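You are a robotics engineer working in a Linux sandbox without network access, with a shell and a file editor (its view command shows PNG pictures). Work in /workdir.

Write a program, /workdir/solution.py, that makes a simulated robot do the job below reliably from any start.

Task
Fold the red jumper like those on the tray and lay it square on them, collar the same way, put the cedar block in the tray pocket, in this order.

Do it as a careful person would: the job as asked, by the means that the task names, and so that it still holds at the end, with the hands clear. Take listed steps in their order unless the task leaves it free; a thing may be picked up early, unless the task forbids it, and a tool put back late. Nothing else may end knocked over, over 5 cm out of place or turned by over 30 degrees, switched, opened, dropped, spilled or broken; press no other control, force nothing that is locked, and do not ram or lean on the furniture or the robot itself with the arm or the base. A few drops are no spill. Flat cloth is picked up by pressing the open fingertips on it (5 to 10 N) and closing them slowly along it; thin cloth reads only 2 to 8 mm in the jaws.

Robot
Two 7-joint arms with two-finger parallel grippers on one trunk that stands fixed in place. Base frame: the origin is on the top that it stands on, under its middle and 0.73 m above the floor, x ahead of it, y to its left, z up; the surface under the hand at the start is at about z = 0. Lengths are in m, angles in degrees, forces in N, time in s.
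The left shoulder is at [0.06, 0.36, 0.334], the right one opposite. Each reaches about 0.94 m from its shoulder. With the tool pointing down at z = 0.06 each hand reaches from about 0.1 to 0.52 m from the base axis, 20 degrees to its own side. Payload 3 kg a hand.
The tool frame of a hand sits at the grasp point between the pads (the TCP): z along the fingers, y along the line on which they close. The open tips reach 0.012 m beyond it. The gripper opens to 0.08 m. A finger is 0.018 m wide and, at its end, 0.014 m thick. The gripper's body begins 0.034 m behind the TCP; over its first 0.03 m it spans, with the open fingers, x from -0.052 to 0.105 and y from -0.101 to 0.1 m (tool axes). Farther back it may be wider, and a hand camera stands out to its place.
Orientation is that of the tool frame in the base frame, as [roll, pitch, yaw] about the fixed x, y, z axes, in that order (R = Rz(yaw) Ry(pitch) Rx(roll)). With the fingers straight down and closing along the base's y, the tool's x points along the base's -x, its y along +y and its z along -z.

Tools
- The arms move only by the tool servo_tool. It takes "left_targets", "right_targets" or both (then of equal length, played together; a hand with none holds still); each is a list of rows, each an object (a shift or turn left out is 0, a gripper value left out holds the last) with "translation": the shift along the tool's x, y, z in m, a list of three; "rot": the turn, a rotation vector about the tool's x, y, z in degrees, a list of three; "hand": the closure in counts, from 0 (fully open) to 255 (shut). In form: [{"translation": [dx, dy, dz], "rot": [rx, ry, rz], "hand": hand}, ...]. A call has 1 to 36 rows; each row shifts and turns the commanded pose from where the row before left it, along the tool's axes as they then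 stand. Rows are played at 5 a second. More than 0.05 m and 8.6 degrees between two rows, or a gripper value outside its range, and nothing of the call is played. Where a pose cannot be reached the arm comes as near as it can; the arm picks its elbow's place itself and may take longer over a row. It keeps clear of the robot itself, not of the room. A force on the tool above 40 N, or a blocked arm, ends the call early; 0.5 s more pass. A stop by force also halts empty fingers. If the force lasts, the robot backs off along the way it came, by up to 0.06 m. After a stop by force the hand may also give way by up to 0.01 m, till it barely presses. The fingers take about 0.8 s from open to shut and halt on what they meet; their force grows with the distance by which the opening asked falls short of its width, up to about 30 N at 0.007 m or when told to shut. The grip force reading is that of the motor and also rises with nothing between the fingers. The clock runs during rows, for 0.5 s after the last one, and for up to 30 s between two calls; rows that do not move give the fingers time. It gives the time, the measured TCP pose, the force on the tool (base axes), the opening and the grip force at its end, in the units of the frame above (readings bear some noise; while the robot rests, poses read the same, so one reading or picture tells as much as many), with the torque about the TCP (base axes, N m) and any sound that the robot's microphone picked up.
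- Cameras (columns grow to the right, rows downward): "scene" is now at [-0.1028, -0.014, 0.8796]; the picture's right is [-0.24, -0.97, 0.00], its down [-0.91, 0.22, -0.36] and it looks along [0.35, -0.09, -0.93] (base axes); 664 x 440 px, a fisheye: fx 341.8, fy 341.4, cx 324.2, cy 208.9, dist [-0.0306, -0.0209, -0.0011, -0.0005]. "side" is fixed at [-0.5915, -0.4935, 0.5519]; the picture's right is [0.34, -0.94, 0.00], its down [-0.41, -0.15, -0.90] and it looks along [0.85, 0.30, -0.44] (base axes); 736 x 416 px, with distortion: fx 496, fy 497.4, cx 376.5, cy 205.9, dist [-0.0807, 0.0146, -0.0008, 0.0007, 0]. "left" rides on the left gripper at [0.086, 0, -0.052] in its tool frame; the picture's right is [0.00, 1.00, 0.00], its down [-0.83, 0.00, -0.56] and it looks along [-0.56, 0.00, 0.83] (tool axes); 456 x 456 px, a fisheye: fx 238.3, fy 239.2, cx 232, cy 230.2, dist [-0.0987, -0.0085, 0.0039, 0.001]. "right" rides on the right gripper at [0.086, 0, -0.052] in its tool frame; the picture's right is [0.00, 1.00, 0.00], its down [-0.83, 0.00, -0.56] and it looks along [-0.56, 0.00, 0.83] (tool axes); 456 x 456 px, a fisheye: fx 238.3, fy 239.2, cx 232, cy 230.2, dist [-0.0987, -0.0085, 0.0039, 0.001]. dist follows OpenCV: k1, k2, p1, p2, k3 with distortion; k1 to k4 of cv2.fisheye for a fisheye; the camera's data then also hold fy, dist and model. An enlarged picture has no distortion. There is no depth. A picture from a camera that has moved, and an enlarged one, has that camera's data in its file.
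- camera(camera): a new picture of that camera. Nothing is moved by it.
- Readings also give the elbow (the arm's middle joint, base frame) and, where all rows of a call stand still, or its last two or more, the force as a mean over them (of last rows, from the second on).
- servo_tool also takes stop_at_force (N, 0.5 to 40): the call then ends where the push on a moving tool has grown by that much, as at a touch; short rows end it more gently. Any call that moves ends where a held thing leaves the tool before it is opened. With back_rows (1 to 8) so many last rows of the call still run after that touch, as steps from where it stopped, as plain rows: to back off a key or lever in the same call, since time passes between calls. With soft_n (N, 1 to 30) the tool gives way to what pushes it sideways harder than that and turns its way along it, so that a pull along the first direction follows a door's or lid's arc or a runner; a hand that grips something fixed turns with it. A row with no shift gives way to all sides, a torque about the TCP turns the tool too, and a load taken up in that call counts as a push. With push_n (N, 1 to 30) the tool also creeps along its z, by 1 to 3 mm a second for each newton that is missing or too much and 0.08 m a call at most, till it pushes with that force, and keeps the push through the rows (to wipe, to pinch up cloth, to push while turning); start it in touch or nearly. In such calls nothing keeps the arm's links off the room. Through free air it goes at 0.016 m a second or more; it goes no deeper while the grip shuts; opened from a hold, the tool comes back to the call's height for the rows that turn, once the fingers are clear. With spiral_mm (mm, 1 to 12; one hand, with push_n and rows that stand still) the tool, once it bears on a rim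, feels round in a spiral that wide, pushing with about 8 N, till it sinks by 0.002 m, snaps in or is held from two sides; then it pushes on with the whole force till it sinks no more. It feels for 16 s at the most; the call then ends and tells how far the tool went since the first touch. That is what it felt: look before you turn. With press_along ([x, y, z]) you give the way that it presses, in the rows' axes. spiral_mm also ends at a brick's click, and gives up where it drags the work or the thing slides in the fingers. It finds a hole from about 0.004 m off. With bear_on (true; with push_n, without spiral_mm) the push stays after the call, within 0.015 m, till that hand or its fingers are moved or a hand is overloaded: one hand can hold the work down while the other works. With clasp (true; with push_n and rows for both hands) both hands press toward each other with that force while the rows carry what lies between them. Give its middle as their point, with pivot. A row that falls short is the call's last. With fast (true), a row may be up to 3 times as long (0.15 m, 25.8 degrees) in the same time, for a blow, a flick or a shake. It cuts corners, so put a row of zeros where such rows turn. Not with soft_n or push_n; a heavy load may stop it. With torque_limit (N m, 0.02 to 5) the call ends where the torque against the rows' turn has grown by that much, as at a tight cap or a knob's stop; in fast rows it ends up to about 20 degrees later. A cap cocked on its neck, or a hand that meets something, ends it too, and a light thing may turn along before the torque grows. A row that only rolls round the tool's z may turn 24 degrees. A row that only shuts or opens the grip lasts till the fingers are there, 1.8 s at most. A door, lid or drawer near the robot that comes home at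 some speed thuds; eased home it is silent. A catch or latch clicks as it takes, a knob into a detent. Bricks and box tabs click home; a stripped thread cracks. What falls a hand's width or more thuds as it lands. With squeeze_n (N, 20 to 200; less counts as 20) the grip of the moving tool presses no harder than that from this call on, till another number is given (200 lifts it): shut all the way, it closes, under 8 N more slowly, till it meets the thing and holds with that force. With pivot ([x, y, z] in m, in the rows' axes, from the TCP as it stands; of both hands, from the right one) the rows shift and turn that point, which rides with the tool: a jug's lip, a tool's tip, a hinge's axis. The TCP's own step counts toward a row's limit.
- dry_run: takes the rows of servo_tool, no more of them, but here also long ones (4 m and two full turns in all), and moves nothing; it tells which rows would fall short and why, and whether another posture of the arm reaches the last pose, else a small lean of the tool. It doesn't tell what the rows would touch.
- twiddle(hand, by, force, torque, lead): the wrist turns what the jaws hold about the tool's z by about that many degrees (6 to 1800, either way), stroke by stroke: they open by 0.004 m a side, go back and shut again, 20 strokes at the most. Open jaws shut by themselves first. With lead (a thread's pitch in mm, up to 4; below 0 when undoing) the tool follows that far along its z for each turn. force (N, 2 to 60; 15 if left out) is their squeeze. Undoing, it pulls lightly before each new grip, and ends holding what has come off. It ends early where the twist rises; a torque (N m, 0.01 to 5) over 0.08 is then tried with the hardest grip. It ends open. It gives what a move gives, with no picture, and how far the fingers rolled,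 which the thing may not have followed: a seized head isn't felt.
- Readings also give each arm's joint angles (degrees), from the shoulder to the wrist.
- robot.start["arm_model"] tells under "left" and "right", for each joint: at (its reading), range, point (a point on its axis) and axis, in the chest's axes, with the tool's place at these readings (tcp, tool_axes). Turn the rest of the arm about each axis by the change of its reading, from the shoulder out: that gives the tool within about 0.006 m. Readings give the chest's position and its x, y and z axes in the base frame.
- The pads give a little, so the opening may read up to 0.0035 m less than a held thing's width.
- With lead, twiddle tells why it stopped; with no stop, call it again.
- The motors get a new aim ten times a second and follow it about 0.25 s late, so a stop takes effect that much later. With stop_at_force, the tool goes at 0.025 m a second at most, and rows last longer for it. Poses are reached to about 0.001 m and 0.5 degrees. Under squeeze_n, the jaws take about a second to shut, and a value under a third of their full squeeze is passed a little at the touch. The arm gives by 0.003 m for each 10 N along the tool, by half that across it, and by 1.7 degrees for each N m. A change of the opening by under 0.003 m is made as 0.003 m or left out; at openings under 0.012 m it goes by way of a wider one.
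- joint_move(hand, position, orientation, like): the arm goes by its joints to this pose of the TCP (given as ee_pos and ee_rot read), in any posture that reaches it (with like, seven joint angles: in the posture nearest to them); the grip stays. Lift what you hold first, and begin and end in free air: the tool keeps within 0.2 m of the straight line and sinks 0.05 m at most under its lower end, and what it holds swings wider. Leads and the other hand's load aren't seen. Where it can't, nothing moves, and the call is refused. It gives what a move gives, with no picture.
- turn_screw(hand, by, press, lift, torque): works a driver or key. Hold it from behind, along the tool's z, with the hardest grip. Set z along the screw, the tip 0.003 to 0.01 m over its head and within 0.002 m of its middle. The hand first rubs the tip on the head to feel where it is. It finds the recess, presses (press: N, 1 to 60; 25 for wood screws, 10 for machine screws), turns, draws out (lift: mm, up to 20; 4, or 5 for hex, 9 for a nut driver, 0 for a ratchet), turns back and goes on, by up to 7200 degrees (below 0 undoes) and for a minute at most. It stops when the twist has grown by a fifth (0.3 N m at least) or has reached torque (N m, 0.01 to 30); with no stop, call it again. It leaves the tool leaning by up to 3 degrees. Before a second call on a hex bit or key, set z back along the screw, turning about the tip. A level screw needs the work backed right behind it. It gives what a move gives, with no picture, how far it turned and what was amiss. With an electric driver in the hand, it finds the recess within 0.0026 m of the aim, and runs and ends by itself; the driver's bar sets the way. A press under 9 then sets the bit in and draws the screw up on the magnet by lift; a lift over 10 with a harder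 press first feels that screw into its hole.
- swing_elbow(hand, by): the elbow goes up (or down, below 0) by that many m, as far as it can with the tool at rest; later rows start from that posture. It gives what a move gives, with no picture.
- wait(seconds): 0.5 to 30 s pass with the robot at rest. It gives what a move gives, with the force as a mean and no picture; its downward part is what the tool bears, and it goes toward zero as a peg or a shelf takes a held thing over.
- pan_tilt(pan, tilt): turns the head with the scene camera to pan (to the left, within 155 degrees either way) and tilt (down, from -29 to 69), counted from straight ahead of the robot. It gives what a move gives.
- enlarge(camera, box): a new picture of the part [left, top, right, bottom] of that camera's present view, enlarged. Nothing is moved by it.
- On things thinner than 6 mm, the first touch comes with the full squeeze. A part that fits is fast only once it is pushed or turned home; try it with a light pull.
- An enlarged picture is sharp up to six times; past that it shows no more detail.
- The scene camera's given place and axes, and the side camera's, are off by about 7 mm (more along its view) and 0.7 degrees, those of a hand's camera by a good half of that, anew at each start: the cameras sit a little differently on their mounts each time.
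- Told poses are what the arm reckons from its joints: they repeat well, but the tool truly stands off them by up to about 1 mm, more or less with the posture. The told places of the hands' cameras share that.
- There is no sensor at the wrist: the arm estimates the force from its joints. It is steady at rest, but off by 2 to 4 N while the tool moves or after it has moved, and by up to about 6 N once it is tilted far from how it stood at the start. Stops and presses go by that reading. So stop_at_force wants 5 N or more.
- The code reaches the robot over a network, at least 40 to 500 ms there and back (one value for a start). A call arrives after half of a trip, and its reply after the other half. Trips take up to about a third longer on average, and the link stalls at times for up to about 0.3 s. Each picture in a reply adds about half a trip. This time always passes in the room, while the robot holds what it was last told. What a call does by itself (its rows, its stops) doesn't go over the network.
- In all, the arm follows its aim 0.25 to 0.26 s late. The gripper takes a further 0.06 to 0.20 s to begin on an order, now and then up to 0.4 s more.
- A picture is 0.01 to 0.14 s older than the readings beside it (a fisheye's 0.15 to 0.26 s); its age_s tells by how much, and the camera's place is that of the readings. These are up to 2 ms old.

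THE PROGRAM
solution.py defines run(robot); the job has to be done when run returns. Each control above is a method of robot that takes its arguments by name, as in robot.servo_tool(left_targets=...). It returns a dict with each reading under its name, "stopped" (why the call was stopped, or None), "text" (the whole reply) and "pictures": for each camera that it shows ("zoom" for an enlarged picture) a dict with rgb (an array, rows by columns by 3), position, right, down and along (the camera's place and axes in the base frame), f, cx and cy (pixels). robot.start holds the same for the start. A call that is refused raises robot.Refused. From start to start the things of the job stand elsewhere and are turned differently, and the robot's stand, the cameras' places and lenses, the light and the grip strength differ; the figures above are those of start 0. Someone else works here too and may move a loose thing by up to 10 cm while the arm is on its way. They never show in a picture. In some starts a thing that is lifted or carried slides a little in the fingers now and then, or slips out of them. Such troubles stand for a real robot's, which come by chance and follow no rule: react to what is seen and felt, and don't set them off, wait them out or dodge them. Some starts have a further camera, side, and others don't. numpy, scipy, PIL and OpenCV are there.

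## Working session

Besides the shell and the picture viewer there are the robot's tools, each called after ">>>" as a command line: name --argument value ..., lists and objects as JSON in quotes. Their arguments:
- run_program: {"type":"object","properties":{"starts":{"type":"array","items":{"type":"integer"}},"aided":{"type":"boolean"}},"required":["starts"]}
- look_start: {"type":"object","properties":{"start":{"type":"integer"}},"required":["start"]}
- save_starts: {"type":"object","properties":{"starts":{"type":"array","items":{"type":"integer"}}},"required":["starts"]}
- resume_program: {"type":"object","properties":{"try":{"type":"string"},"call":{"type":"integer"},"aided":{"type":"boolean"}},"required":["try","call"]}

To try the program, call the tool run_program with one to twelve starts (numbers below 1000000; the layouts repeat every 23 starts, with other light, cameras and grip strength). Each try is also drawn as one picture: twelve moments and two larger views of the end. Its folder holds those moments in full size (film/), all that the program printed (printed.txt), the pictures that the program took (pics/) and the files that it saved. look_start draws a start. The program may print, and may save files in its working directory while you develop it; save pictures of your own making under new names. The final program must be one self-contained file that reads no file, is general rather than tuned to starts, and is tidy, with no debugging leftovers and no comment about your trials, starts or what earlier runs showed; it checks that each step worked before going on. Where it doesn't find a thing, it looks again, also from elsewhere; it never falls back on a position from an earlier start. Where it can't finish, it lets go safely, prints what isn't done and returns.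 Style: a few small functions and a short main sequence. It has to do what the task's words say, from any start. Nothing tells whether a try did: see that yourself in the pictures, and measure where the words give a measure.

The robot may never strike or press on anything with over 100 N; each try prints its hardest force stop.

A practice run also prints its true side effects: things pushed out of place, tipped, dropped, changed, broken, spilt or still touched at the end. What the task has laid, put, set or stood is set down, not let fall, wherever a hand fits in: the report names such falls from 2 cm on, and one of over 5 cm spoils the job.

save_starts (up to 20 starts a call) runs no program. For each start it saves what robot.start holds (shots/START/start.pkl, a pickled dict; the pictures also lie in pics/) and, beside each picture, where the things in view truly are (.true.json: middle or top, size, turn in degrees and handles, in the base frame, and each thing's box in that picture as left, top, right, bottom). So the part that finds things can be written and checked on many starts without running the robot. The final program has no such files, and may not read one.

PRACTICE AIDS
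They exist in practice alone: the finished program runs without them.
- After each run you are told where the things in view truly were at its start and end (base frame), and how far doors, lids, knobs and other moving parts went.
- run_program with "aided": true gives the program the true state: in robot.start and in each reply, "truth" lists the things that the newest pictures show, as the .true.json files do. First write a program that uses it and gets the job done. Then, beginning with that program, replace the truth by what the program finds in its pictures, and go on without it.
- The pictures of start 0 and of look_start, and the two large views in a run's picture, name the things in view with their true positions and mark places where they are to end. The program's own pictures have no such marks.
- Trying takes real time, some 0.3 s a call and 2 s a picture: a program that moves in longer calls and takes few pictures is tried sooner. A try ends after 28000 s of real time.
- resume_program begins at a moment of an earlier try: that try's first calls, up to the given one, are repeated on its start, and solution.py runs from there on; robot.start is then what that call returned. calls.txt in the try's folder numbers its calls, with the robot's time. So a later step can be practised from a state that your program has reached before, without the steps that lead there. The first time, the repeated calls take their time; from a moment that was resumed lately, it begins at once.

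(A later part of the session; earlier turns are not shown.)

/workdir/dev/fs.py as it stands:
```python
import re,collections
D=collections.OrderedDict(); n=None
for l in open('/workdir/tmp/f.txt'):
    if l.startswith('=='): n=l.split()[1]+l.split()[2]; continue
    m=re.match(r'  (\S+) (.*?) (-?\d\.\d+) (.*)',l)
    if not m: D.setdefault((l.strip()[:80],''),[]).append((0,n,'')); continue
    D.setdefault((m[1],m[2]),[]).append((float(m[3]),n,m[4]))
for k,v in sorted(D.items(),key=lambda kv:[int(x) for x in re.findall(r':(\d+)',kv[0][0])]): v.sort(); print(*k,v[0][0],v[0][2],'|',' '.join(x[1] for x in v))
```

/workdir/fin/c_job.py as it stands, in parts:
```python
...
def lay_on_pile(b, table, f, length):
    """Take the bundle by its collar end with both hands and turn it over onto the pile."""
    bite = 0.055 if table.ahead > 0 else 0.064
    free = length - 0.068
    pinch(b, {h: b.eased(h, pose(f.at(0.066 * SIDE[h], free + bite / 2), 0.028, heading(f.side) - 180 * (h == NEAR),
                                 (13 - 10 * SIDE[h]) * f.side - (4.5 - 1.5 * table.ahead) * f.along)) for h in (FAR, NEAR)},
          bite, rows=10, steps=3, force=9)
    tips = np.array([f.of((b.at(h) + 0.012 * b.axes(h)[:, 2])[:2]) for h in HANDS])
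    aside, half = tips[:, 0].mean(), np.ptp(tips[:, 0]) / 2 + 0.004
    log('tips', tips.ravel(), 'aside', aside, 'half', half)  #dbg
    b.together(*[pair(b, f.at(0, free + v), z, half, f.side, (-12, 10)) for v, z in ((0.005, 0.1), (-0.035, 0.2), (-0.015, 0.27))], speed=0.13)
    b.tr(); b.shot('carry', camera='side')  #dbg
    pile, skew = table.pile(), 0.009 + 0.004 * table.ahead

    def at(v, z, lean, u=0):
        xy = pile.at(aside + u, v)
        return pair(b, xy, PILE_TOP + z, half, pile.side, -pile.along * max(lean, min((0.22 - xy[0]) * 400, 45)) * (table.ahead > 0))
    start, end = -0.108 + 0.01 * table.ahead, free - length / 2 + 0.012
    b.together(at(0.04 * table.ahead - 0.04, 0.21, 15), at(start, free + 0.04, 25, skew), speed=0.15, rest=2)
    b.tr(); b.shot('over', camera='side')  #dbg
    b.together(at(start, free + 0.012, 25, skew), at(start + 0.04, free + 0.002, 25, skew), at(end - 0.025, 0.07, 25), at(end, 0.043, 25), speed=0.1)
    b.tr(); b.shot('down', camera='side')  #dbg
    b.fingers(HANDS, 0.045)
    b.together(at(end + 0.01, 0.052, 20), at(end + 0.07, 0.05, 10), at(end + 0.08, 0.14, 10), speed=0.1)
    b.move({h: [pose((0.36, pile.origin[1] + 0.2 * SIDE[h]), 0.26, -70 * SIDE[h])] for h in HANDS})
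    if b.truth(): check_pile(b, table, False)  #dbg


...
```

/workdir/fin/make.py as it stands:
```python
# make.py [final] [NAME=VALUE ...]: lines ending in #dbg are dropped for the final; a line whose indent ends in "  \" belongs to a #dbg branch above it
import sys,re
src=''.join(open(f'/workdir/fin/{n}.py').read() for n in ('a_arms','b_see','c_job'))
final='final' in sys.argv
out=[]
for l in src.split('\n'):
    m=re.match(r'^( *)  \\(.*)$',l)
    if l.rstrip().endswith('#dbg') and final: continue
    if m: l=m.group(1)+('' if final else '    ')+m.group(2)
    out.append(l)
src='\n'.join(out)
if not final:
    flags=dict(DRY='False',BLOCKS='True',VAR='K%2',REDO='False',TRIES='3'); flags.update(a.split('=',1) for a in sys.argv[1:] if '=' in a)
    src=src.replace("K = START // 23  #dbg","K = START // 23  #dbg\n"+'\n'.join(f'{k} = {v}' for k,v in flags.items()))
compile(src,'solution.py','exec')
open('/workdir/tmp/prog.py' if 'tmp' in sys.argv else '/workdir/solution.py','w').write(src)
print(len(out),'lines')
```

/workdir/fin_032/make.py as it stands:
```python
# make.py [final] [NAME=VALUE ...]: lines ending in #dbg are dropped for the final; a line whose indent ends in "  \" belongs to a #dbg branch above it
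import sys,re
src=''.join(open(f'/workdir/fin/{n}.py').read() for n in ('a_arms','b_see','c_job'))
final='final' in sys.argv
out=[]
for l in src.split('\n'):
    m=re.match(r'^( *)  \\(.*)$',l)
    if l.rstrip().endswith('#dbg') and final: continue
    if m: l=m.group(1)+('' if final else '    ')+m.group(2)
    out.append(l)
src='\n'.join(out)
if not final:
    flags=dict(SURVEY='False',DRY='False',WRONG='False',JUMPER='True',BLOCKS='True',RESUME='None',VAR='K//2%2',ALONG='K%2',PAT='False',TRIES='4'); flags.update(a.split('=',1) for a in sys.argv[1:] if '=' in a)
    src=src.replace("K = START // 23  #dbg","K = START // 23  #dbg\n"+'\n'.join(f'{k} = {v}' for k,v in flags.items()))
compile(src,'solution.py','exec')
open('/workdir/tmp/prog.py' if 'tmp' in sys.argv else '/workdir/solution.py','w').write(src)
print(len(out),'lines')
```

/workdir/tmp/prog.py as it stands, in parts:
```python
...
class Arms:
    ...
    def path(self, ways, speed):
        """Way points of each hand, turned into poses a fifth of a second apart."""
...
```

```bash
cd /workdir; sed -i 's/ \* f.along)) for h in (FAR, NEAR)},/ * f.along)) for h in HANDS},/' fin/c_job.py; export OMP_NUM_THREADS=1; python3 fin/make.py tmp DRY=True; python3 dev/fake.py 19 "0.032]), 0.018=>0.032]), 0.02" | cut -c1-200;  V=1 python3 dev/fake.py 19 | grep -n -i "block\|Not" | head -30 | cut -c1-200; python3 - <<'E'
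import json,os
n=19
th={t['name']:t for f in ('scene','left','right','side') if os.path.exists(f'/workdir/shots/{n}/pics/000_{f}.true.json') for t in json.load(open(f'/workdir/shots/{n}/pics/000_{f}.true.json'))['things']}
for k,v in th.items(): print(k,{a:b for a,b in v.items() if a in('centre','top','yaw','size')})
E
grep -h "^chosen" runs/032_start42/log.txt
```

```text
986 lines
== 19 B t=263 pile [ 0.29 -0.05] 177
  face_jumper:948/search:553 near backwall -0.013 [[0.34, 0.4, 0.3], [0.48, 0.09, 0.32]]
  face_jumper:948/search:555 near backwall -0.013 [[0.34, 0.4, 0.3], [0.4, -0.28, 0.24]]
  lay_on_pile:815 SWING near 0.000 [[0.36, 0.15, 0.26], [0.36, -0.25, 0.26]]
7:joint look_for_block:874/search:555 [0.36 0.64 0.24] [-43 -16   0 151   0  45 -43] [0.27 0.11 0.34] [ 67   6   1 107  -7  86 -19]
8:joint park_block:922/take_block:879 [0.36 0.64 0.24] [-43 -16   0 151   0  45 -43] [ 0.28 -0.66  0.3 ] [-54 -29   0 153   0  57 -54]
9:joint park_block:922/take_block:881 [0.38 0.15 0.2 ] [ 33 -17   0 159   0  38   2] [ 0.28 -0.66  0.3 ] [-54 -29   0 153   0  57 -54]
10:servo park_block:922/take_block:887 [0.38 0.15 0.08] [ 37   7  -3 160   2  14 -49] [ 0.28 -0.66  0.3 ] [-54 -29   0 153   0  57 -54]
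11:servo park_block:922/take_block:895 [0.38 0.15 0.04] [ 36  14  -2 158   4   7 -51] [ 0.28 -0.66  0.3 ] [-54 -29   0 153   0  57 -54]
12:servo park_block:922/take_block:896 [0.38 0.15 0.02] [ 35  20  -1 157   4   3 -51] [ 0.28 -0.66  0.3 ] [-54 -29   0 153   0  57 -54]
13:servo park_block:922/take_block:897 [0.38 0.15 0.02] [ 35  20  -1 157   4   3 -51] [ 0.28 -0.66  0.3 ] [-54 -29   0 153   0  57 -54]
14:servo park_block:922/take_block:898 [0.38 0.15 0.2 ] [ 35 -17  -2 159  -1  38   3] [ 0.28 -0.66  0.3 ] [-54 -29   0 153   0  57 -54]
15:servo park_block:924/set_block:908 [ 0.38 -0.29  0.05] [57 52  8 82 -9 46 37] [ 0.28 -0.66  0.3 ] [-54 -29   0 153   0  57 -54]
16:servo park_block:924/set_block:912 [ 0.38 -0.29  0.02] [58 56  8 80 -9 44 37] [ 0.28 -0.66  0.3 ] [-54 -29   0 153   0  57 -54]
17:servo park_block:924/set_block:914 [ 0.38 -0.29  0.02] [58 56  8 80 -9 44 37] [ 0.28 -0.66  0.3 ] [-54 -29   0 153   0  57 -54]
18:servo park_block:924/set_block:914 [ 0.38 -0.29  0.16] [56 42  9 84 -8 55 36] [ 0.28 -0.66  0.3 ] [-54 -29   0 153   0  57 -54]
19:joint park_block:924/set_block:915 [0.36 0.64 0.24] [-43 -16   0 151   0  45 -43] [ 0.28 -0.66  0.3 ] [-54 -29   0 153   0  57 -54]
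red jumper {'centre': [0.216, 0.577, 0.023]}
cedar block {'centre': [0.376, 0.154, 0.011], 'size': [0.07, 0.032, 0.022], 'yaw': 99.0}
tray pocket {'top': [0.111, -0.036, 0.006], 'size': [0.218, 0.065], 'yaw': 87.0}
folded grey jumper {'centre': [0.29, -0.041, 0.044], 'size': [0.184, 0.183, 0.026], 'yaw': 88.0}
folded cream jumper {'centre': [0.282, -0.048, 0.019], 'size': [0.184, 0.183, 0.026], 'yaw': 85.0}
chosen near [  0.374   0.154   0.02  -83.66    0.      0.   ]
chosen near [  0.363   0.123   0.02  -90.      0.      0.   ]
chosen near [  0.366   0.19    0.02  -87.397   0.      0.   ]
chosen near [  0.38   -0.288   0.02  -26.583  -0.      0.   ]
```

```bash
cd /workdir; export OMP_NUM_THREADS=1; V=1 python3 dev/fake.py 19 | tail -22 | cut -c1-200; python3 dev/fake.py all > tmp/f.txt 2>&1; python3 dev/fs.py | cut -c1-220
```

```text
servo lay_on_pile:813 [0.26 0.03 0.1 ] [ 17   5  42 157  65  20 -96] [ 0.25 -0.11  0.1 ] [ 21  -5  32 165  26  29 -58]
servo lay_on_pile:814 [0.18 0.03 0.2 ] [ 17 -23  40 161  63  60 -83] [ 0.17 -0.1   0.2 ] [ 27 -27  28 163  38  67 -60]
servo lay_on_pile:815 [0.36 0.15 0.26] [ -6 -35  42 156  28  55 -57] [ 0.36 -0.25  0.26] [  3 -34  19 160  12  59 -59]
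swing lay_on_pile:815 [0.36 0.15 0.26] [ 32 -27   2 157   1  50 -37] [ 0.36 -0.25  0.26] [  3 -34  19 160  12  59 -59]
joint pat:823 [0.36 0.64 0.24] [-43 -16   0 151   0  45 -43] [ 0.36 -0.25  0.26] [  3 -34  19 160  12  59 -59]
joint pat:824 [0.36 0.64 0.24] [-43 -16   0 151   0  45 -43] [0.26 0.01 0.15] [ 61   0   0 152   0  28 -26]
servo pat:825 [0.36 0.64 0.24] [-43 -16   0 151   0  45 -43] [ 0.26 -0.1   0.21] [ 56 -25  -3 165  -5  44 -30]
joint search:555 [0.36 0.64 0.24] [-43 -16   0 151   0  45 -43] [0.29 0.02 0.34] [ 59  -8   3 124  -9  82 -25]
joint look_for_block:874/search:555 [0.36 0.64 0.24] [-43 -16   0 151   0  45 -43] [ 0.38 -0.22  0.34] [ 22 -30   9 146 -13  74 -56]
joint pocket_block:936/take_block:879 [0.36 0.64 0.24] [-43 -16   0 151   0  45 -43] [ 0.28 -0.66  0.3 ] [-54 -29   0 153   0  57 -54]
joint pocket_block:936/take_block:881 [ 0.38 -0.29  0.2 ] [64 38  0 83  0 59  1] [ 0.28 -0.66  0.3 ] [-54 -29   0 153   0  57 -54]
servo pocket_block:936/take_block:887 [ 0.38 -0.29  0.08] [ 56  49  10  83 -10  48 -52] [ 0.28 -0.66  0.3 ] [-54 -29   0 153   0  57 -54]
servo pocket_block:936/take_block:895 [ 0.38 -0.29  0.04] [ 56  53   9  82 -10  46 -52] [ 0.28 -0.66  0.3 ] [-54 -29   0 153   0  57 -54]
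servo pocket_block:936/take_block:896 [ 0.38 -0.29  0.02] [ 57  56   9  81 -11  44 -52] [ 0.28 -0.66  0.3 ] [-54 -29   0 153   0  57 -54]
servo pocket_block:936/take_block:897 [ 0.38 -0.29  0.02] [ 57  56   9  81 -11  44 -52] [ 0.28 -0.66  0.3 ] [-54 -29   0 153   0  57 -54]
servo pocket_block:936/take_block:898 [ 0.38 -0.29  0.2 ] [64 38  0 83  0 59  1] [ 0.28 -0.66  0.3 ] [-54 -29   0 153   0  57 -54]
servo pocket_block:938/set_block:908 [ 0.11 -0.04  0.06] [ 81  13   1 155  -1  12  80] [ 0.28 -0.66  0.3 ] [-54 -29   0 153   0  57 -54]
servo pocket_block:938/set_block:912 [ 0.11 -0.04  0.02] [ 82  20   1 153  -2   6  81] [ 0.28 -0.66  0.3 ] [-54 -29   0 153   0  57 -54]
servo pocket_block:938/set_block:914 [ 0.11 -0.04  0.02] [ 82  20   1 153  -2   6  81] [ 0.28 -0.66  0.3 ] [-54 -29   0 153   0  57 -54]
servo pocket_block:938/set_block:914 [ 0.11 -0.04  0.16] [ 81  -7   2 156   0  31  79] [ 0.28 -0.66  0.3 ] [-54 -29   0 153   0  57 -54]
joint pocket_block:938/set_block:915 [0.36 0.64 0.24] [-43 -16   0 151   0  45 -43] [ 0.28 -0.66  0.3 ] [-54 -29   0 153   0  57 -54]
joint look_for_block:874/search:555 [0.36 0.64 0.24] [-43 -16   0 151   0  45 -43] [0.19 0.03 0.34] [ 71 -12   2 128  -5  83 -15]
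Not done: the right hand can't get there with the block  0  | 19B
lay_on_pile:809 SWING near 0.0 [[0.09, -0.0, 0.2], [0.13, -0.13, 0.2]] | 0A
lay_on_pile:814 SWING far 0.0 [[0.18, -0.06, 0.2], [0.17, -0.19, 0.2]] | 8B
lay_on_pile:814 SWING near 0.0 [[0.19, -0.01, 0.2], [0.21, -0.14, 0.2]] | 15B
lay_on_pile:815 SWING near 0.0 [[0.36, 0.12, 0.26], [0.36, -0.28, 0.26]] | 12B 13A 14A 17B 19B 21A 22A 2B 3B 5A 6B 7A 8B 9A
face_jumper:948/search:553 SWING far 0.0 [[0.4, 0.45, 0.29], [0.4, -0.28, 0.24]] | 13A
face_jumper:948/search:553 near backwall -0.013 [[0.34, 0.4, 0.3], [0.48, 0.09, 0.32]] | 19B
face_jumper:948/search:555 near backwall -0.013 [[0.34, 0.4, 0.3], [0.4, -0.28, 0.24]] | 19B
```

```bash
cd /workdir; ls; ls fin dev; wc -l fin/*.py; cat fin/a_arms.py
```

```text
dev
fin
fin_028
fin_029
fin_032
pics
runs
shots
solution.py
start0
tmp
dev:
base.py
chk.sh
col.py
core.py
core_old.py
core_v2.py
core_v3.py
core_v4.py
core_v5.py
core_v6.py
e1.py
e10.py
e11.py
e12.py
e13.py
e2.py
e3.py
e4.py
e5.py
e6.py
e7.py
e8.py
e9.py
ed.py
fake.py
fin_v1
fs.py
k1.py
kin.py
lg.py
lib.py
meet.py
mont.py
ov.py
raw.py
see.py
see_v2.py
see_v3.py
sl.py
sweep.py
t1.py
t2.py
t3.py
t4.py
t5.py
t6.py
t7.py
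t8.py
t9.py
t_col.py
t_hang.py
tb.py
tb2.py
tb3.py
tv.py

fin:
a_arms.py
b_see.py
c_job.py
make.py
  366 fin/a_arms.py
  190 fin/b_see.py
  429 fin/c_job.py
   17 fin/make.py
 1002 total
"""Fold the red jumper, lay it on the pile in the tray, then put the cedar block in the tray's pocket.

The jumper is hung up by one cuff, stretched between both and laid down doubled, front outward. Its hem is brought
level with the collar, the sleeves are folded over it, and the bundle is turned over onto the pile by its collar end.
All places are in the base frame, mirrored so that the jumper and the "near" arm are at positive y.
"""
import time, pickle, os, traceback  #dbg
from contextlib import suppress

import cv2
import numpy as np
from scipy import ndimage
from scipy.spatial.transform import Rotation as Rot
np.set_printoptions(suppress=True)  #dbg
START = int(os.getcwd().split('start')[-1].split('_')[0]) if 'start' in os.getcwd() else 0  #dbg
K = START // 23  #dbg
def log(*a):  #dbg
    with open('log.txt', 'a') as f: print(*[np.round(x, 3) if isinstance(x, (float, np.ndarray, np.floating)) else x for x in a], file=f)  #dbg

NEAR, FAR = HANDS = ("near", "far")
SIDE = {NEAR: 1, FAR: -1}
HOME = {NEAR: np.array([0.36, 0.64, 0.24, 0, 0, 0]), FAR: np.array([0.4, -0.28, 0.24, 70, 0, 0])}
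AWAY = {NEAR: HOME[NEAR], FAR: np.array([0.28, -0.66, 0.3, 0, 0, 0])}
UP = np.array([0, 0, 1.0, 0, 0, 0])
TOOL_DOWN = np.diag([-1.0, 1.0, -1.0])
CAMERA_AT = np.array([0.086, 0.0, -0.052])
PALM = np.array([[x, y, -0.034] for x in (-0.035, 0.035) for y in (-0.105, -0.05, 0.05, 0.105)] + [[-0.052, 0, -0.034], [0.11, 0, -0.036]])
WRIST_BACK, WRIST_ASIDE, UPPER_ARM, FOREARM = 0.207, 0.088, 0.3266, 0.3928
EASY_REACH, FULL_REACH, ELBOW_BACK = (0.257, 0.69), (0.21, 0.71), 1.88
BASE_CLEAR, WALL_CLEAR = 0.195, 0.075

BLOCK, BLOCK_GRIP = np.array([0.07, 0.032]), 0.018
TRAY_WIDTH, TRAY_LENGTH, POCKET_IN, POCKET_FLOOR, POCKET_RIM = 0.23, 0.32, 0.039, 0.006, 0.03
PILE_TOP, PILE_WIDEST = 0.057, 0.042
HANG_HEIGHT = 0.78

CELL = 0.002
GRID = np.mgrid[-0.2:0.8:CELL, -1:1:CELL].transpose(1, 2, 0)


class Trouble(Exception):
    """A step didn't come out as it should."""


def expect(condition, otherwise):
    if not condition:
        raise Trouble(otherwise)


def other(hand):
    return FAR if hand == NEAR else NEAR


def unit(v):
    return np.asarray(v, float) / (np.linalg.norm(v, axis=-1, keepdims=True) + 1e-12)


def heading(v):
    return np.degrees(np.arctan2(v[1], v[0]))


def toward(angle):
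    return np.array([np.cos(np.radians(angle)), np.sin(np.radians(angle))])


def wrap(angle):
    return (angle + 180) % 360 - 180


def counts(width):
    return int(round(255 * (1 - width / 0.08)))


def pose(xy, z, yaw, lean=(0, 0)):
    """x, y, z, the yaw that the hand's camera faces, and the lean of the fingertips in x and y."""
    return np.array([xy[0], xy[1], z, yaw, lean[0], lean[1]], float)


def rotation(p):
    lean = Rot.from_rotvec([p[5], -p[4], 0], degrees=True)
    return (lean * Rot.from_euler("z", p[3], degrees=True)).as_matrix() @ TOOL_DOWN


def palm(p, leans):
    """The corners of the gripper's body at this pose, for each of the leans."""
    tilts = Rot.from_rotvec(leans @ [[0, -1, 0], [1, 0, 0]], degrees=True).as_matrix()
    return p[:3] + (tilts @ rotation(pose(p, 0, p[3])) @ PALM.T).transpose(0, 2, 1)


def view(xy, height, yaw, lean=20):
    """The pose that puts a hand's camera over this place, with the fingers out of its way."""
    p = pose(xy, height, yaw, -lean * toward(yaw))
    p[:3] -= rotation(p) @ CAMERA_AT
    return p


class Arms:
    """The robot's two arms and their cameras."""

    def __init__(self, robot):
        self.robot, self.now = robot, robot.start
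        self.wall, self.ground, self.reach = 0.6, lambda xy: 0.0, EASY_REACH
        self.shut, self.free = dict.fromkeys(HANDS, False), dict(HOME)
        self.n = 0  #dbg
        self.face(1)

    def face(self, side):
        """Call the left arm (1) or the right arm (-1) the near one."""
        self.mirror = np.array([1.0, side, 1.0])
        self.name = dict(zip(HANDS[::side], ("left", "right")))
        feet = {h: self.robot.start["arm_model"][self.name[h]]["point"][0] for h in HANDS}
        self.shoulder = {h: (np.array([*feet[h][:2], 0]) + self.now["chest position"]) * self.mirror for h in HANDS}
        self.aim = dict(HOME)
        self.aim = {h: self.measured(h) for h in HANDS}

    def call(self, name, **arguments):
        t = time.time()  #dbg
        self.n += 1  #dbg
        try:
            reply = getattr(self.robot, name)(**arguments)
        except self.robot.Refused as refusal:
            log(f"[{self.n}] {name} REFUSED {refusal}")  #dbg
            raise Trouble(str(refusal))
        if "left_ee_pos" in reply:
            self.now = reply
        extra = [l for l in reply['text'].split('\n') if l.split(':')[0] not in self.robot.start and not any(k in l for k in ('joints allow', 'mean force', 'so far', 'stopped in'))] if name not in ('camera', 'enlarge') else ''  #dbg
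        if name not in ('camera', 'enlarge'): log(f"[{self.n}] {name} real {time.time()-t:.0f} sim {reply.get('time')} {str(reply.get('stopped') or '')[:110]} {str(extra or '')[:260]}")  #dbg
        return reply

    def show(self, h):  #dbg
        r, n = self.now, self.name[h]  #dbg
        log('   ', h, self.at(h), self.aim[h][3:].round(), 'F', r[n+'_force'], 'w', str(r[n+'_gripper_width']), 'q', np.round(r[n+'_joint angles']).astype(int).tolist(), 'elb', np.round(self.mirror * r[n+'_elbow'], 2), 'ELBOWBACK' * (r[n+'_elbow'][0] < -0.07))  #dbg
#dbg
    def truth(self, name='red jumper'):  #dbg
        for x in self.now.get('truth') or []:  #dbg
            if x['name'] == name: return {k: np.array(v) * self.mirror if k in ('centre', 'top', 'own_corners', 'neck', 'corners') else v * self.mirror[1] if k == 'yaw' else v for k, v in x.items()}  #dbg
#dbg
    def tr(self):  #dbg
        t = self.truth()  #dbg
        if t: log('    T', *[np.round(t[k], 3).tolist() for k in ('own_corners', 'neck', 'lies_open', 'top_z')])  #dbg
#dbg
    def shot(self, tag, point=None, half=0.25, camera='scene'):  #dbg
        camera = self.name.get(camera, camera)  #dbg
        if camera not in self.robot.start['pictures']: return  #dbg
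        if point is None:  #dbg
            pic = self.call('camera', camera=camera)['pictures'][camera]  #dbg
        else:  #dbg
            pic = self.seen[camera]; u, v = project(pic, point); h = pic['f'] * half / np.linalg.norm(np.array(point) - pic['position']); H, W = pic['rgb'].shape[:2]  #dbg
            pic = self.call('enlarge', camera=camera, box=[int(x) for x in (max(u - h, 0), max(v - h, 0), min(u + h, W), min(v + h, H))])['pictures']['zoom']  #dbg
        pic = self.keep(pic, tag)  #dbg
        if point is None: self.seen[camera] = pic  #dbg
#dbg
    seen = {}  #dbg
    def keep(self, pic, tag):  #dbg
        pic = {**pic, **{k: np.array(pic[k]) * self.mirror for k in ("position", "right", "down", "along")}}  #dbg
        pic['truth'] = self.truth(); pic['all'] = {x['name']: self.truth(x['name']) for x in self.now.get('truth') or []}  #dbg
        pickle.dump(pic, open(f'{self.n:03d}_{tag}.pkl', 'wb'))  #dbg
        return pic  #dbg
#dbg
    tag = 'pic'  #dbg
    def snap(self, hand):
        pic = self.call("camera", camera=self.name[hand])["pictures"][self.name[hand]]
        self.seen[self.name[hand]] = self.keep(pic, self.tag); self.tr()  #dbg
        return {**pic, **{k: np.array(pic[k]) * self.mirror for k in ("position", "right", "down", "along")}}

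    def at(self, hand):
        return self.mirror * self.now[self.name[hand] + "_ee_pos"]

    def mirrored(self, axes):
        return axes * np.outer(self.mirror, self.mirror)

    def axes(self, hand):
        return self.mirrored(Rot.from_euler("xyz", self.now[self.name[hand] + "_ee_rot"], degrees=True).as_matrix())

    def width(self, hand):
        return self.now[self.name[hand] + "_gripper_width"]

    def has_cloth(self, hand):
        return 0.001 < self.width(hand) < 0.02

    def measured(self, hand):
        axes = self.axes(hand)
        lean = np.degrees(np.arccos(np.clip(-axes[2, 2], -1, 1))) * unit(axes[:2, 2])
        upright = rotation(pose((0, 0), 0, 0, lean)).T @ axes
        yaw = self.aim[hand][3] + wrap(-heading(upright[:, 0]) - self.aim[hand][3])
        return pose(self.at(hand), self.at(hand)[2], yaw, lean)

    def outward(self, hand, xy):
        return unit(np.asarray(xy)[:2] - self.shoulder[hand][:2])

    def inside(self, xy):
        """That place, or the nearest one that is clear of the arms' bases and the wall."""
        return np.array([np.clip(xy[0], BASE_CLEAR, self.wall - WALL_CLEAR), xy[1]])

    def strain(self, hand, p, leans):
        """For each lean, by how much the arm is folded, stretched, tipped back or out toward the wall too far."""
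        size = np.radians(np.linalg.norm(leans, axis=1, keepdims=True))
        tips = np.hstack([np.sin(size) * unit(leans), -np.cos(size)])
        back = np.r_[-self.outward(hand, p), 0]
        wrist = p[:3] - WRIST_BACK * tips + WRIST_ASIDE * unit(back - (tips @ back)[:, None] * tips)
        reach = np.linalg.norm(wrist - self.shoulder[hand], axis=1)
        rise = np.arcsin((wrist[:, 2] - self.shoulder[hand][2]) / reach)
        rise += np.arccos(np.clip((UPPER_ARM ** 2 + reach ** 2 - FOREARM ** 2) / (2 * UPPER_ARM * reach), -1, 1))
        front = np.maximum(palm(p, leans)[..., 0].max(1), p[0] - 0.26 * tips[:, 0] + 0.06)
        return np.max([self.reach[0] - reach, reach - self.reach[1], 0.2 * (rise - ELBOW_BACK), front - self.wall, 0 * reach], axis=0)

    def eased(self, hand, p):
        """The pose, leant toward or away from the shoulder just enough to be in easy reach."""
        more = np.arange(-60, 65, 0.5)
        leans = p[4:] + more[:, None] * self.outward(hand, p)
        return np.r_[p[:4], leans[np.argmin(np.abs(more) + 1e4 * self.strain(hand, p, leans))]]

    def clear(self, hand, p, leans, margin):
        """For each lean, whether the pose is in easy reach with the gripper's body this far above tray and pile."""
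        corners = palm(p, leans)
        return (self.strain(hand, p, leans) < 0.002) & (corners[..., 2] > self.ground(corners[..., :2]) + margin).all(1)

    def stance(self, hand, xy, z, yaw, flips=(0, 180, -180)):
        """A pose in reach and clear of the tray, with level fingertips that close as nearly across this yaw as can be."""
        for turn in sorted(range(-90, 91, 5), key=abs):
            for flip in flips:
                p = pose(xy, z, yaw + turn + flip)
                if -200 < SIDE[hand] * (p[3] - heading(self.outward(hand, xy))) < 110:
                    leans = np.array(sorted(range(-35, 16), key=abs))[:, None] * toward(p[3])
                    good = self.clear(hand, p, leans, 0.012)
                    if good.any():
                        return np.r_[p[:4], leans[np.argmax(good)]]
        raise Trouble(f"the {self.name[hand]} hand can't reach {np.round(xy * self.mirror[:2], 2)}")

    def above(self, hand, xy):
        """An easy pose high above this place, or as near to that as the robot's body and the wall allow."""
        xy = np.clip(xy[0], 0.27, self.wall - 0.17), xy[1]
        return self.eased(hand, pose(xy, 0.2, heading(self.outward(hand, (0.4, xy[1])))))

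    def go(self, hand, p):
        """Take an empty hand through free air to a pose, elbow up; near the wall it keeps to straight lines."""
        def inboard(q):
            return self.eased(hand, pose((self.wall - 0.2, q[1]), max(q[2], 0.2), q[3]) if q[0] > self.wall - 0.17 else q)
        if np.allclose(self.aim[hand][:4], p[:4], atol=0.01):
            return
        if self.aim[hand][0] > self.wall - 0.17:
            self.move({hand: [inboard(self.aim[hand])]})
        via = inboard(p)
        ends = [self.aim[hand][:2] - self.shoulder[hand][:2], via[:2] - self.shoulder[hand][:2]]
        arc = np.linspace(*np.linalg.norm(ends, axis=1)) * toward(np.linspace(*map(heading, ends)))[0]
        if self.shoulder[hand][0] + arc.max() > self.wall - 0.16:
            self.move({hand: [via]})
        swing, reach = heading(self.outward(hand, via)), np.linalg.norm(via[:2] - self.shoulder[hand][:2])
        like = [-SIDE[hand] * swing, 90 * (reach - 0.2 - via[2]), 0, 120, 0, 55, SIDE[hand] * (via[3] - swing)]
        turn = Rot.from_matrix(self.mirrored(rotation(via))).as_euler("xyz", degrees=True)
        try:
            self.call("joint_move", hand=self.name[hand], position=(via[:3] * self.mirror).tolist(),
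                      orientation=turn.tolist(), like=[float(v) for v in like])
        except Trouble:
            return self.move({hand: [p]})
        self.aim[hand] = via
        self.show(hand)  #dbg
        self.check([hand])
        if p[0] > via[0]:
            self.move({hand: [p]})

    def short(self, hands):
        return max(np.linalg.norm(self.at(h) - self.aim[h][:3]) for h in hands)

    def check(self, hands):
        short = self.short(hands)
        if self.now["stopped"] or short > 0.01:
            self.aim.update({h: self.measured(h) for h in hands})
            log('SHORT', short)  #dbg
            expect(short < 0.04, self.now["stopped"] or "a hand fell short")

    def path(self, ways, speed):
        """Way points of each hand, turned into poses a fifth of a second apart."""
        start, steps = {h: self.measured(h) for h in ways}, {h: [] for h in ways}
        for ends in zip(*[zip([start[h]] + w[:-1], w) for h, w in ways.items()]):
            legs = np.array([[self.eased(h, p) for p in np.linspace(a, b, 25)] for h, (a, b) in zip(ways, ends)])
            legs[:, 0] = [([start[h]] + steps[h])[-1] for h in ways]
            gaps = np.diff(legs, axis=1)
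            cost = np.maximum(np.linalg.norm(gaps[..., :3], axis=2) * 5 / speed, np.linalg.norm(gaps[..., 3:], axis=2) / 7.5)
            clock = np.r_[0, np.cumsum(cost.max(0) + 1e-6)]
            ticks = np.linspace(0, clock[-1], int(np.ceil(clock[-1])) + 1)[1:]
            for h, leg in zip(ways, legs):
                steps[h] += list(np.array([np.interp(ticks, clock, c) for c in leg.T]).T)
        return {h: [*s[:-1], 0.4 * ([start[h]] + s)[-2] + 0.6 * s[-1], s[-1]] for h, s in steps.items()}

    def rows(self, hand, poses):
        here, axes, rows = self.at(hand), self.axes(hand), []
        for p in poses:
            then = rotation(p)
            rows.append({"translation": (axes.T @ (p[:3] - here) * self.mirror).tolist(),
                         "rot": Rot.from_matrix(self.mirrored(axes.T @ then)).as_rotvec(degrees=True).tolist()})
            here, axes = p[:3], then
        return rows

    def reaches(self, hand, way):
        steps = self.path({hand: way}, 0.23)[hand]
        rows = self.rows(hand, steps[::-(len(steps) // 36 + 1)][::-1])
        return "every row is in reach" in self.call("dry_run", **{self.name[hand] + "_targets": rows})["text"]

    def play(self, rows, **options):
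        """Play the rows, and tell whether they ran to their end."""
        self.shut.update({h: row["hand"] == 255 for h in rows for row in rows[h] if "hand" in row})
        for first in range(0, max(map(len, rows.values())), 36):
            self.call("servo_tool", **{self.name[h] + "_targets": r[first:first + 36] for h, r in rows.items()}, **options)
            if self.now["stopped"] or "out of reach" in self.now["text"]:
                break
        for h in rows: self.show(h)  #dbg
        return not self.now["stopped"]

    def move(self, ways, speed=0.23, opening=None, rest=0, retries=2):
        """Take the hands through their way points together; arms that get stuck raise their elbows and go on."""
        steps = self.path(ways, speed)
        rows = {h: self.rows(h, s + s[-1:] * rest) for h, s in steps.items()}
        for h in ways:
            self.aim[h] = steps[h][-1]
            if opening is not None:
                rows[h][0]["hand"] = counts(opening)
        if self.play(rows) and retries and self.short(ways) > 0.02:
            done = np.argmin(sum(np.linalg.norm(np.array(s)[:-1, :3] - self.at(h), axis=1) for h, s in steps.items()))
            log('STUCK', done, len(rows[h]))  #dbg
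            for h in ways:
                self.mind_elbow(h, 0)
            return self.move({h: s[done + 1:] for h, s in steps.items()}, speed, retries=retries - 1)
        self.check(ways)
        for h in ways:
            self.mind_elbow(h, 0.11)

    def together(self, *pairs, **options):
        self.move({h: [pair[h] for pair in pairs] for h in HANDS}, **options)

    def feel(self, ends, speed=0.025):
        """Move slowly till the hands meet resistance, and tell whether they came all the way."""
        free = self.play({h: self.rows(h, s) for h, s in self.path({h: [p] for h, p in ends.items()}, speed).items()}, stop_at_force=7)
        self.aim.update({h: self.measured(h) for h in ends})
        return free

    def mind_elbow(self, hand, drift):
        """Bring the elbow back up if it has drifted this far sideways."""
        ahead = self.outward(hand, self.at(hand) - WRIST_BACK * self.axes(hand)[:, 2])
        elbow = self.mirror * self.now[self.name[hand] + "_elbow"] - self.shoulder[hand]
        if abs(ahead[0] * elbow[1] - ahead[1] * elbow[0]) > drift and self.reach == EASY_REACH:
            with suppress(Trouble):
                self.call("swing_elbow", hand=self.name[hand], by=0.25)
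            self.show(hand)  #dbg

    def fingers(self, hands, width):
        self.play({h: [{"hand": counts(width)}] for h in hands})

    def let_go(self, hands, width=0.03, rise=0.09):
        self.fingers(hands, width)
        self.move({h: [self.aim[h] + rise * UP] for h in hands})

    def put_down(self):
        """Set whatever the hands hold down on a free place, and draw them back."""
        for hand in (FAR, NEAR):
            with suppress(Trouble):
                if self.shut[hand] and self.width(hand) > (0.001 if hand == NEAR else 0.02):
                    here = self.aim[hand]
                    low = pose(self.free[hand], BLOCK_GRIP, here[3], here[4:])
                    self.move({hand: [here + max(0.2 - here[2], 0) * UP, low + 0.18 * UP, low + 0.04 * UP]})
                    self.feel({hand: low})
            with suppress(Trouble):
                self.fingers([hand], min(self.width(hand) + 0.03, 0.08))
                here, apart = self.aim[hand], max(0.3 - np.linalg.norm(self.at(NEAR) - self.at(FAR)), 0)
                if here[2] < 0.18:
                    self.move({hand: [here + 0.05 * UP, self.above(hand, here[:2] + (0, SIDE[hand] * apart))]})
```

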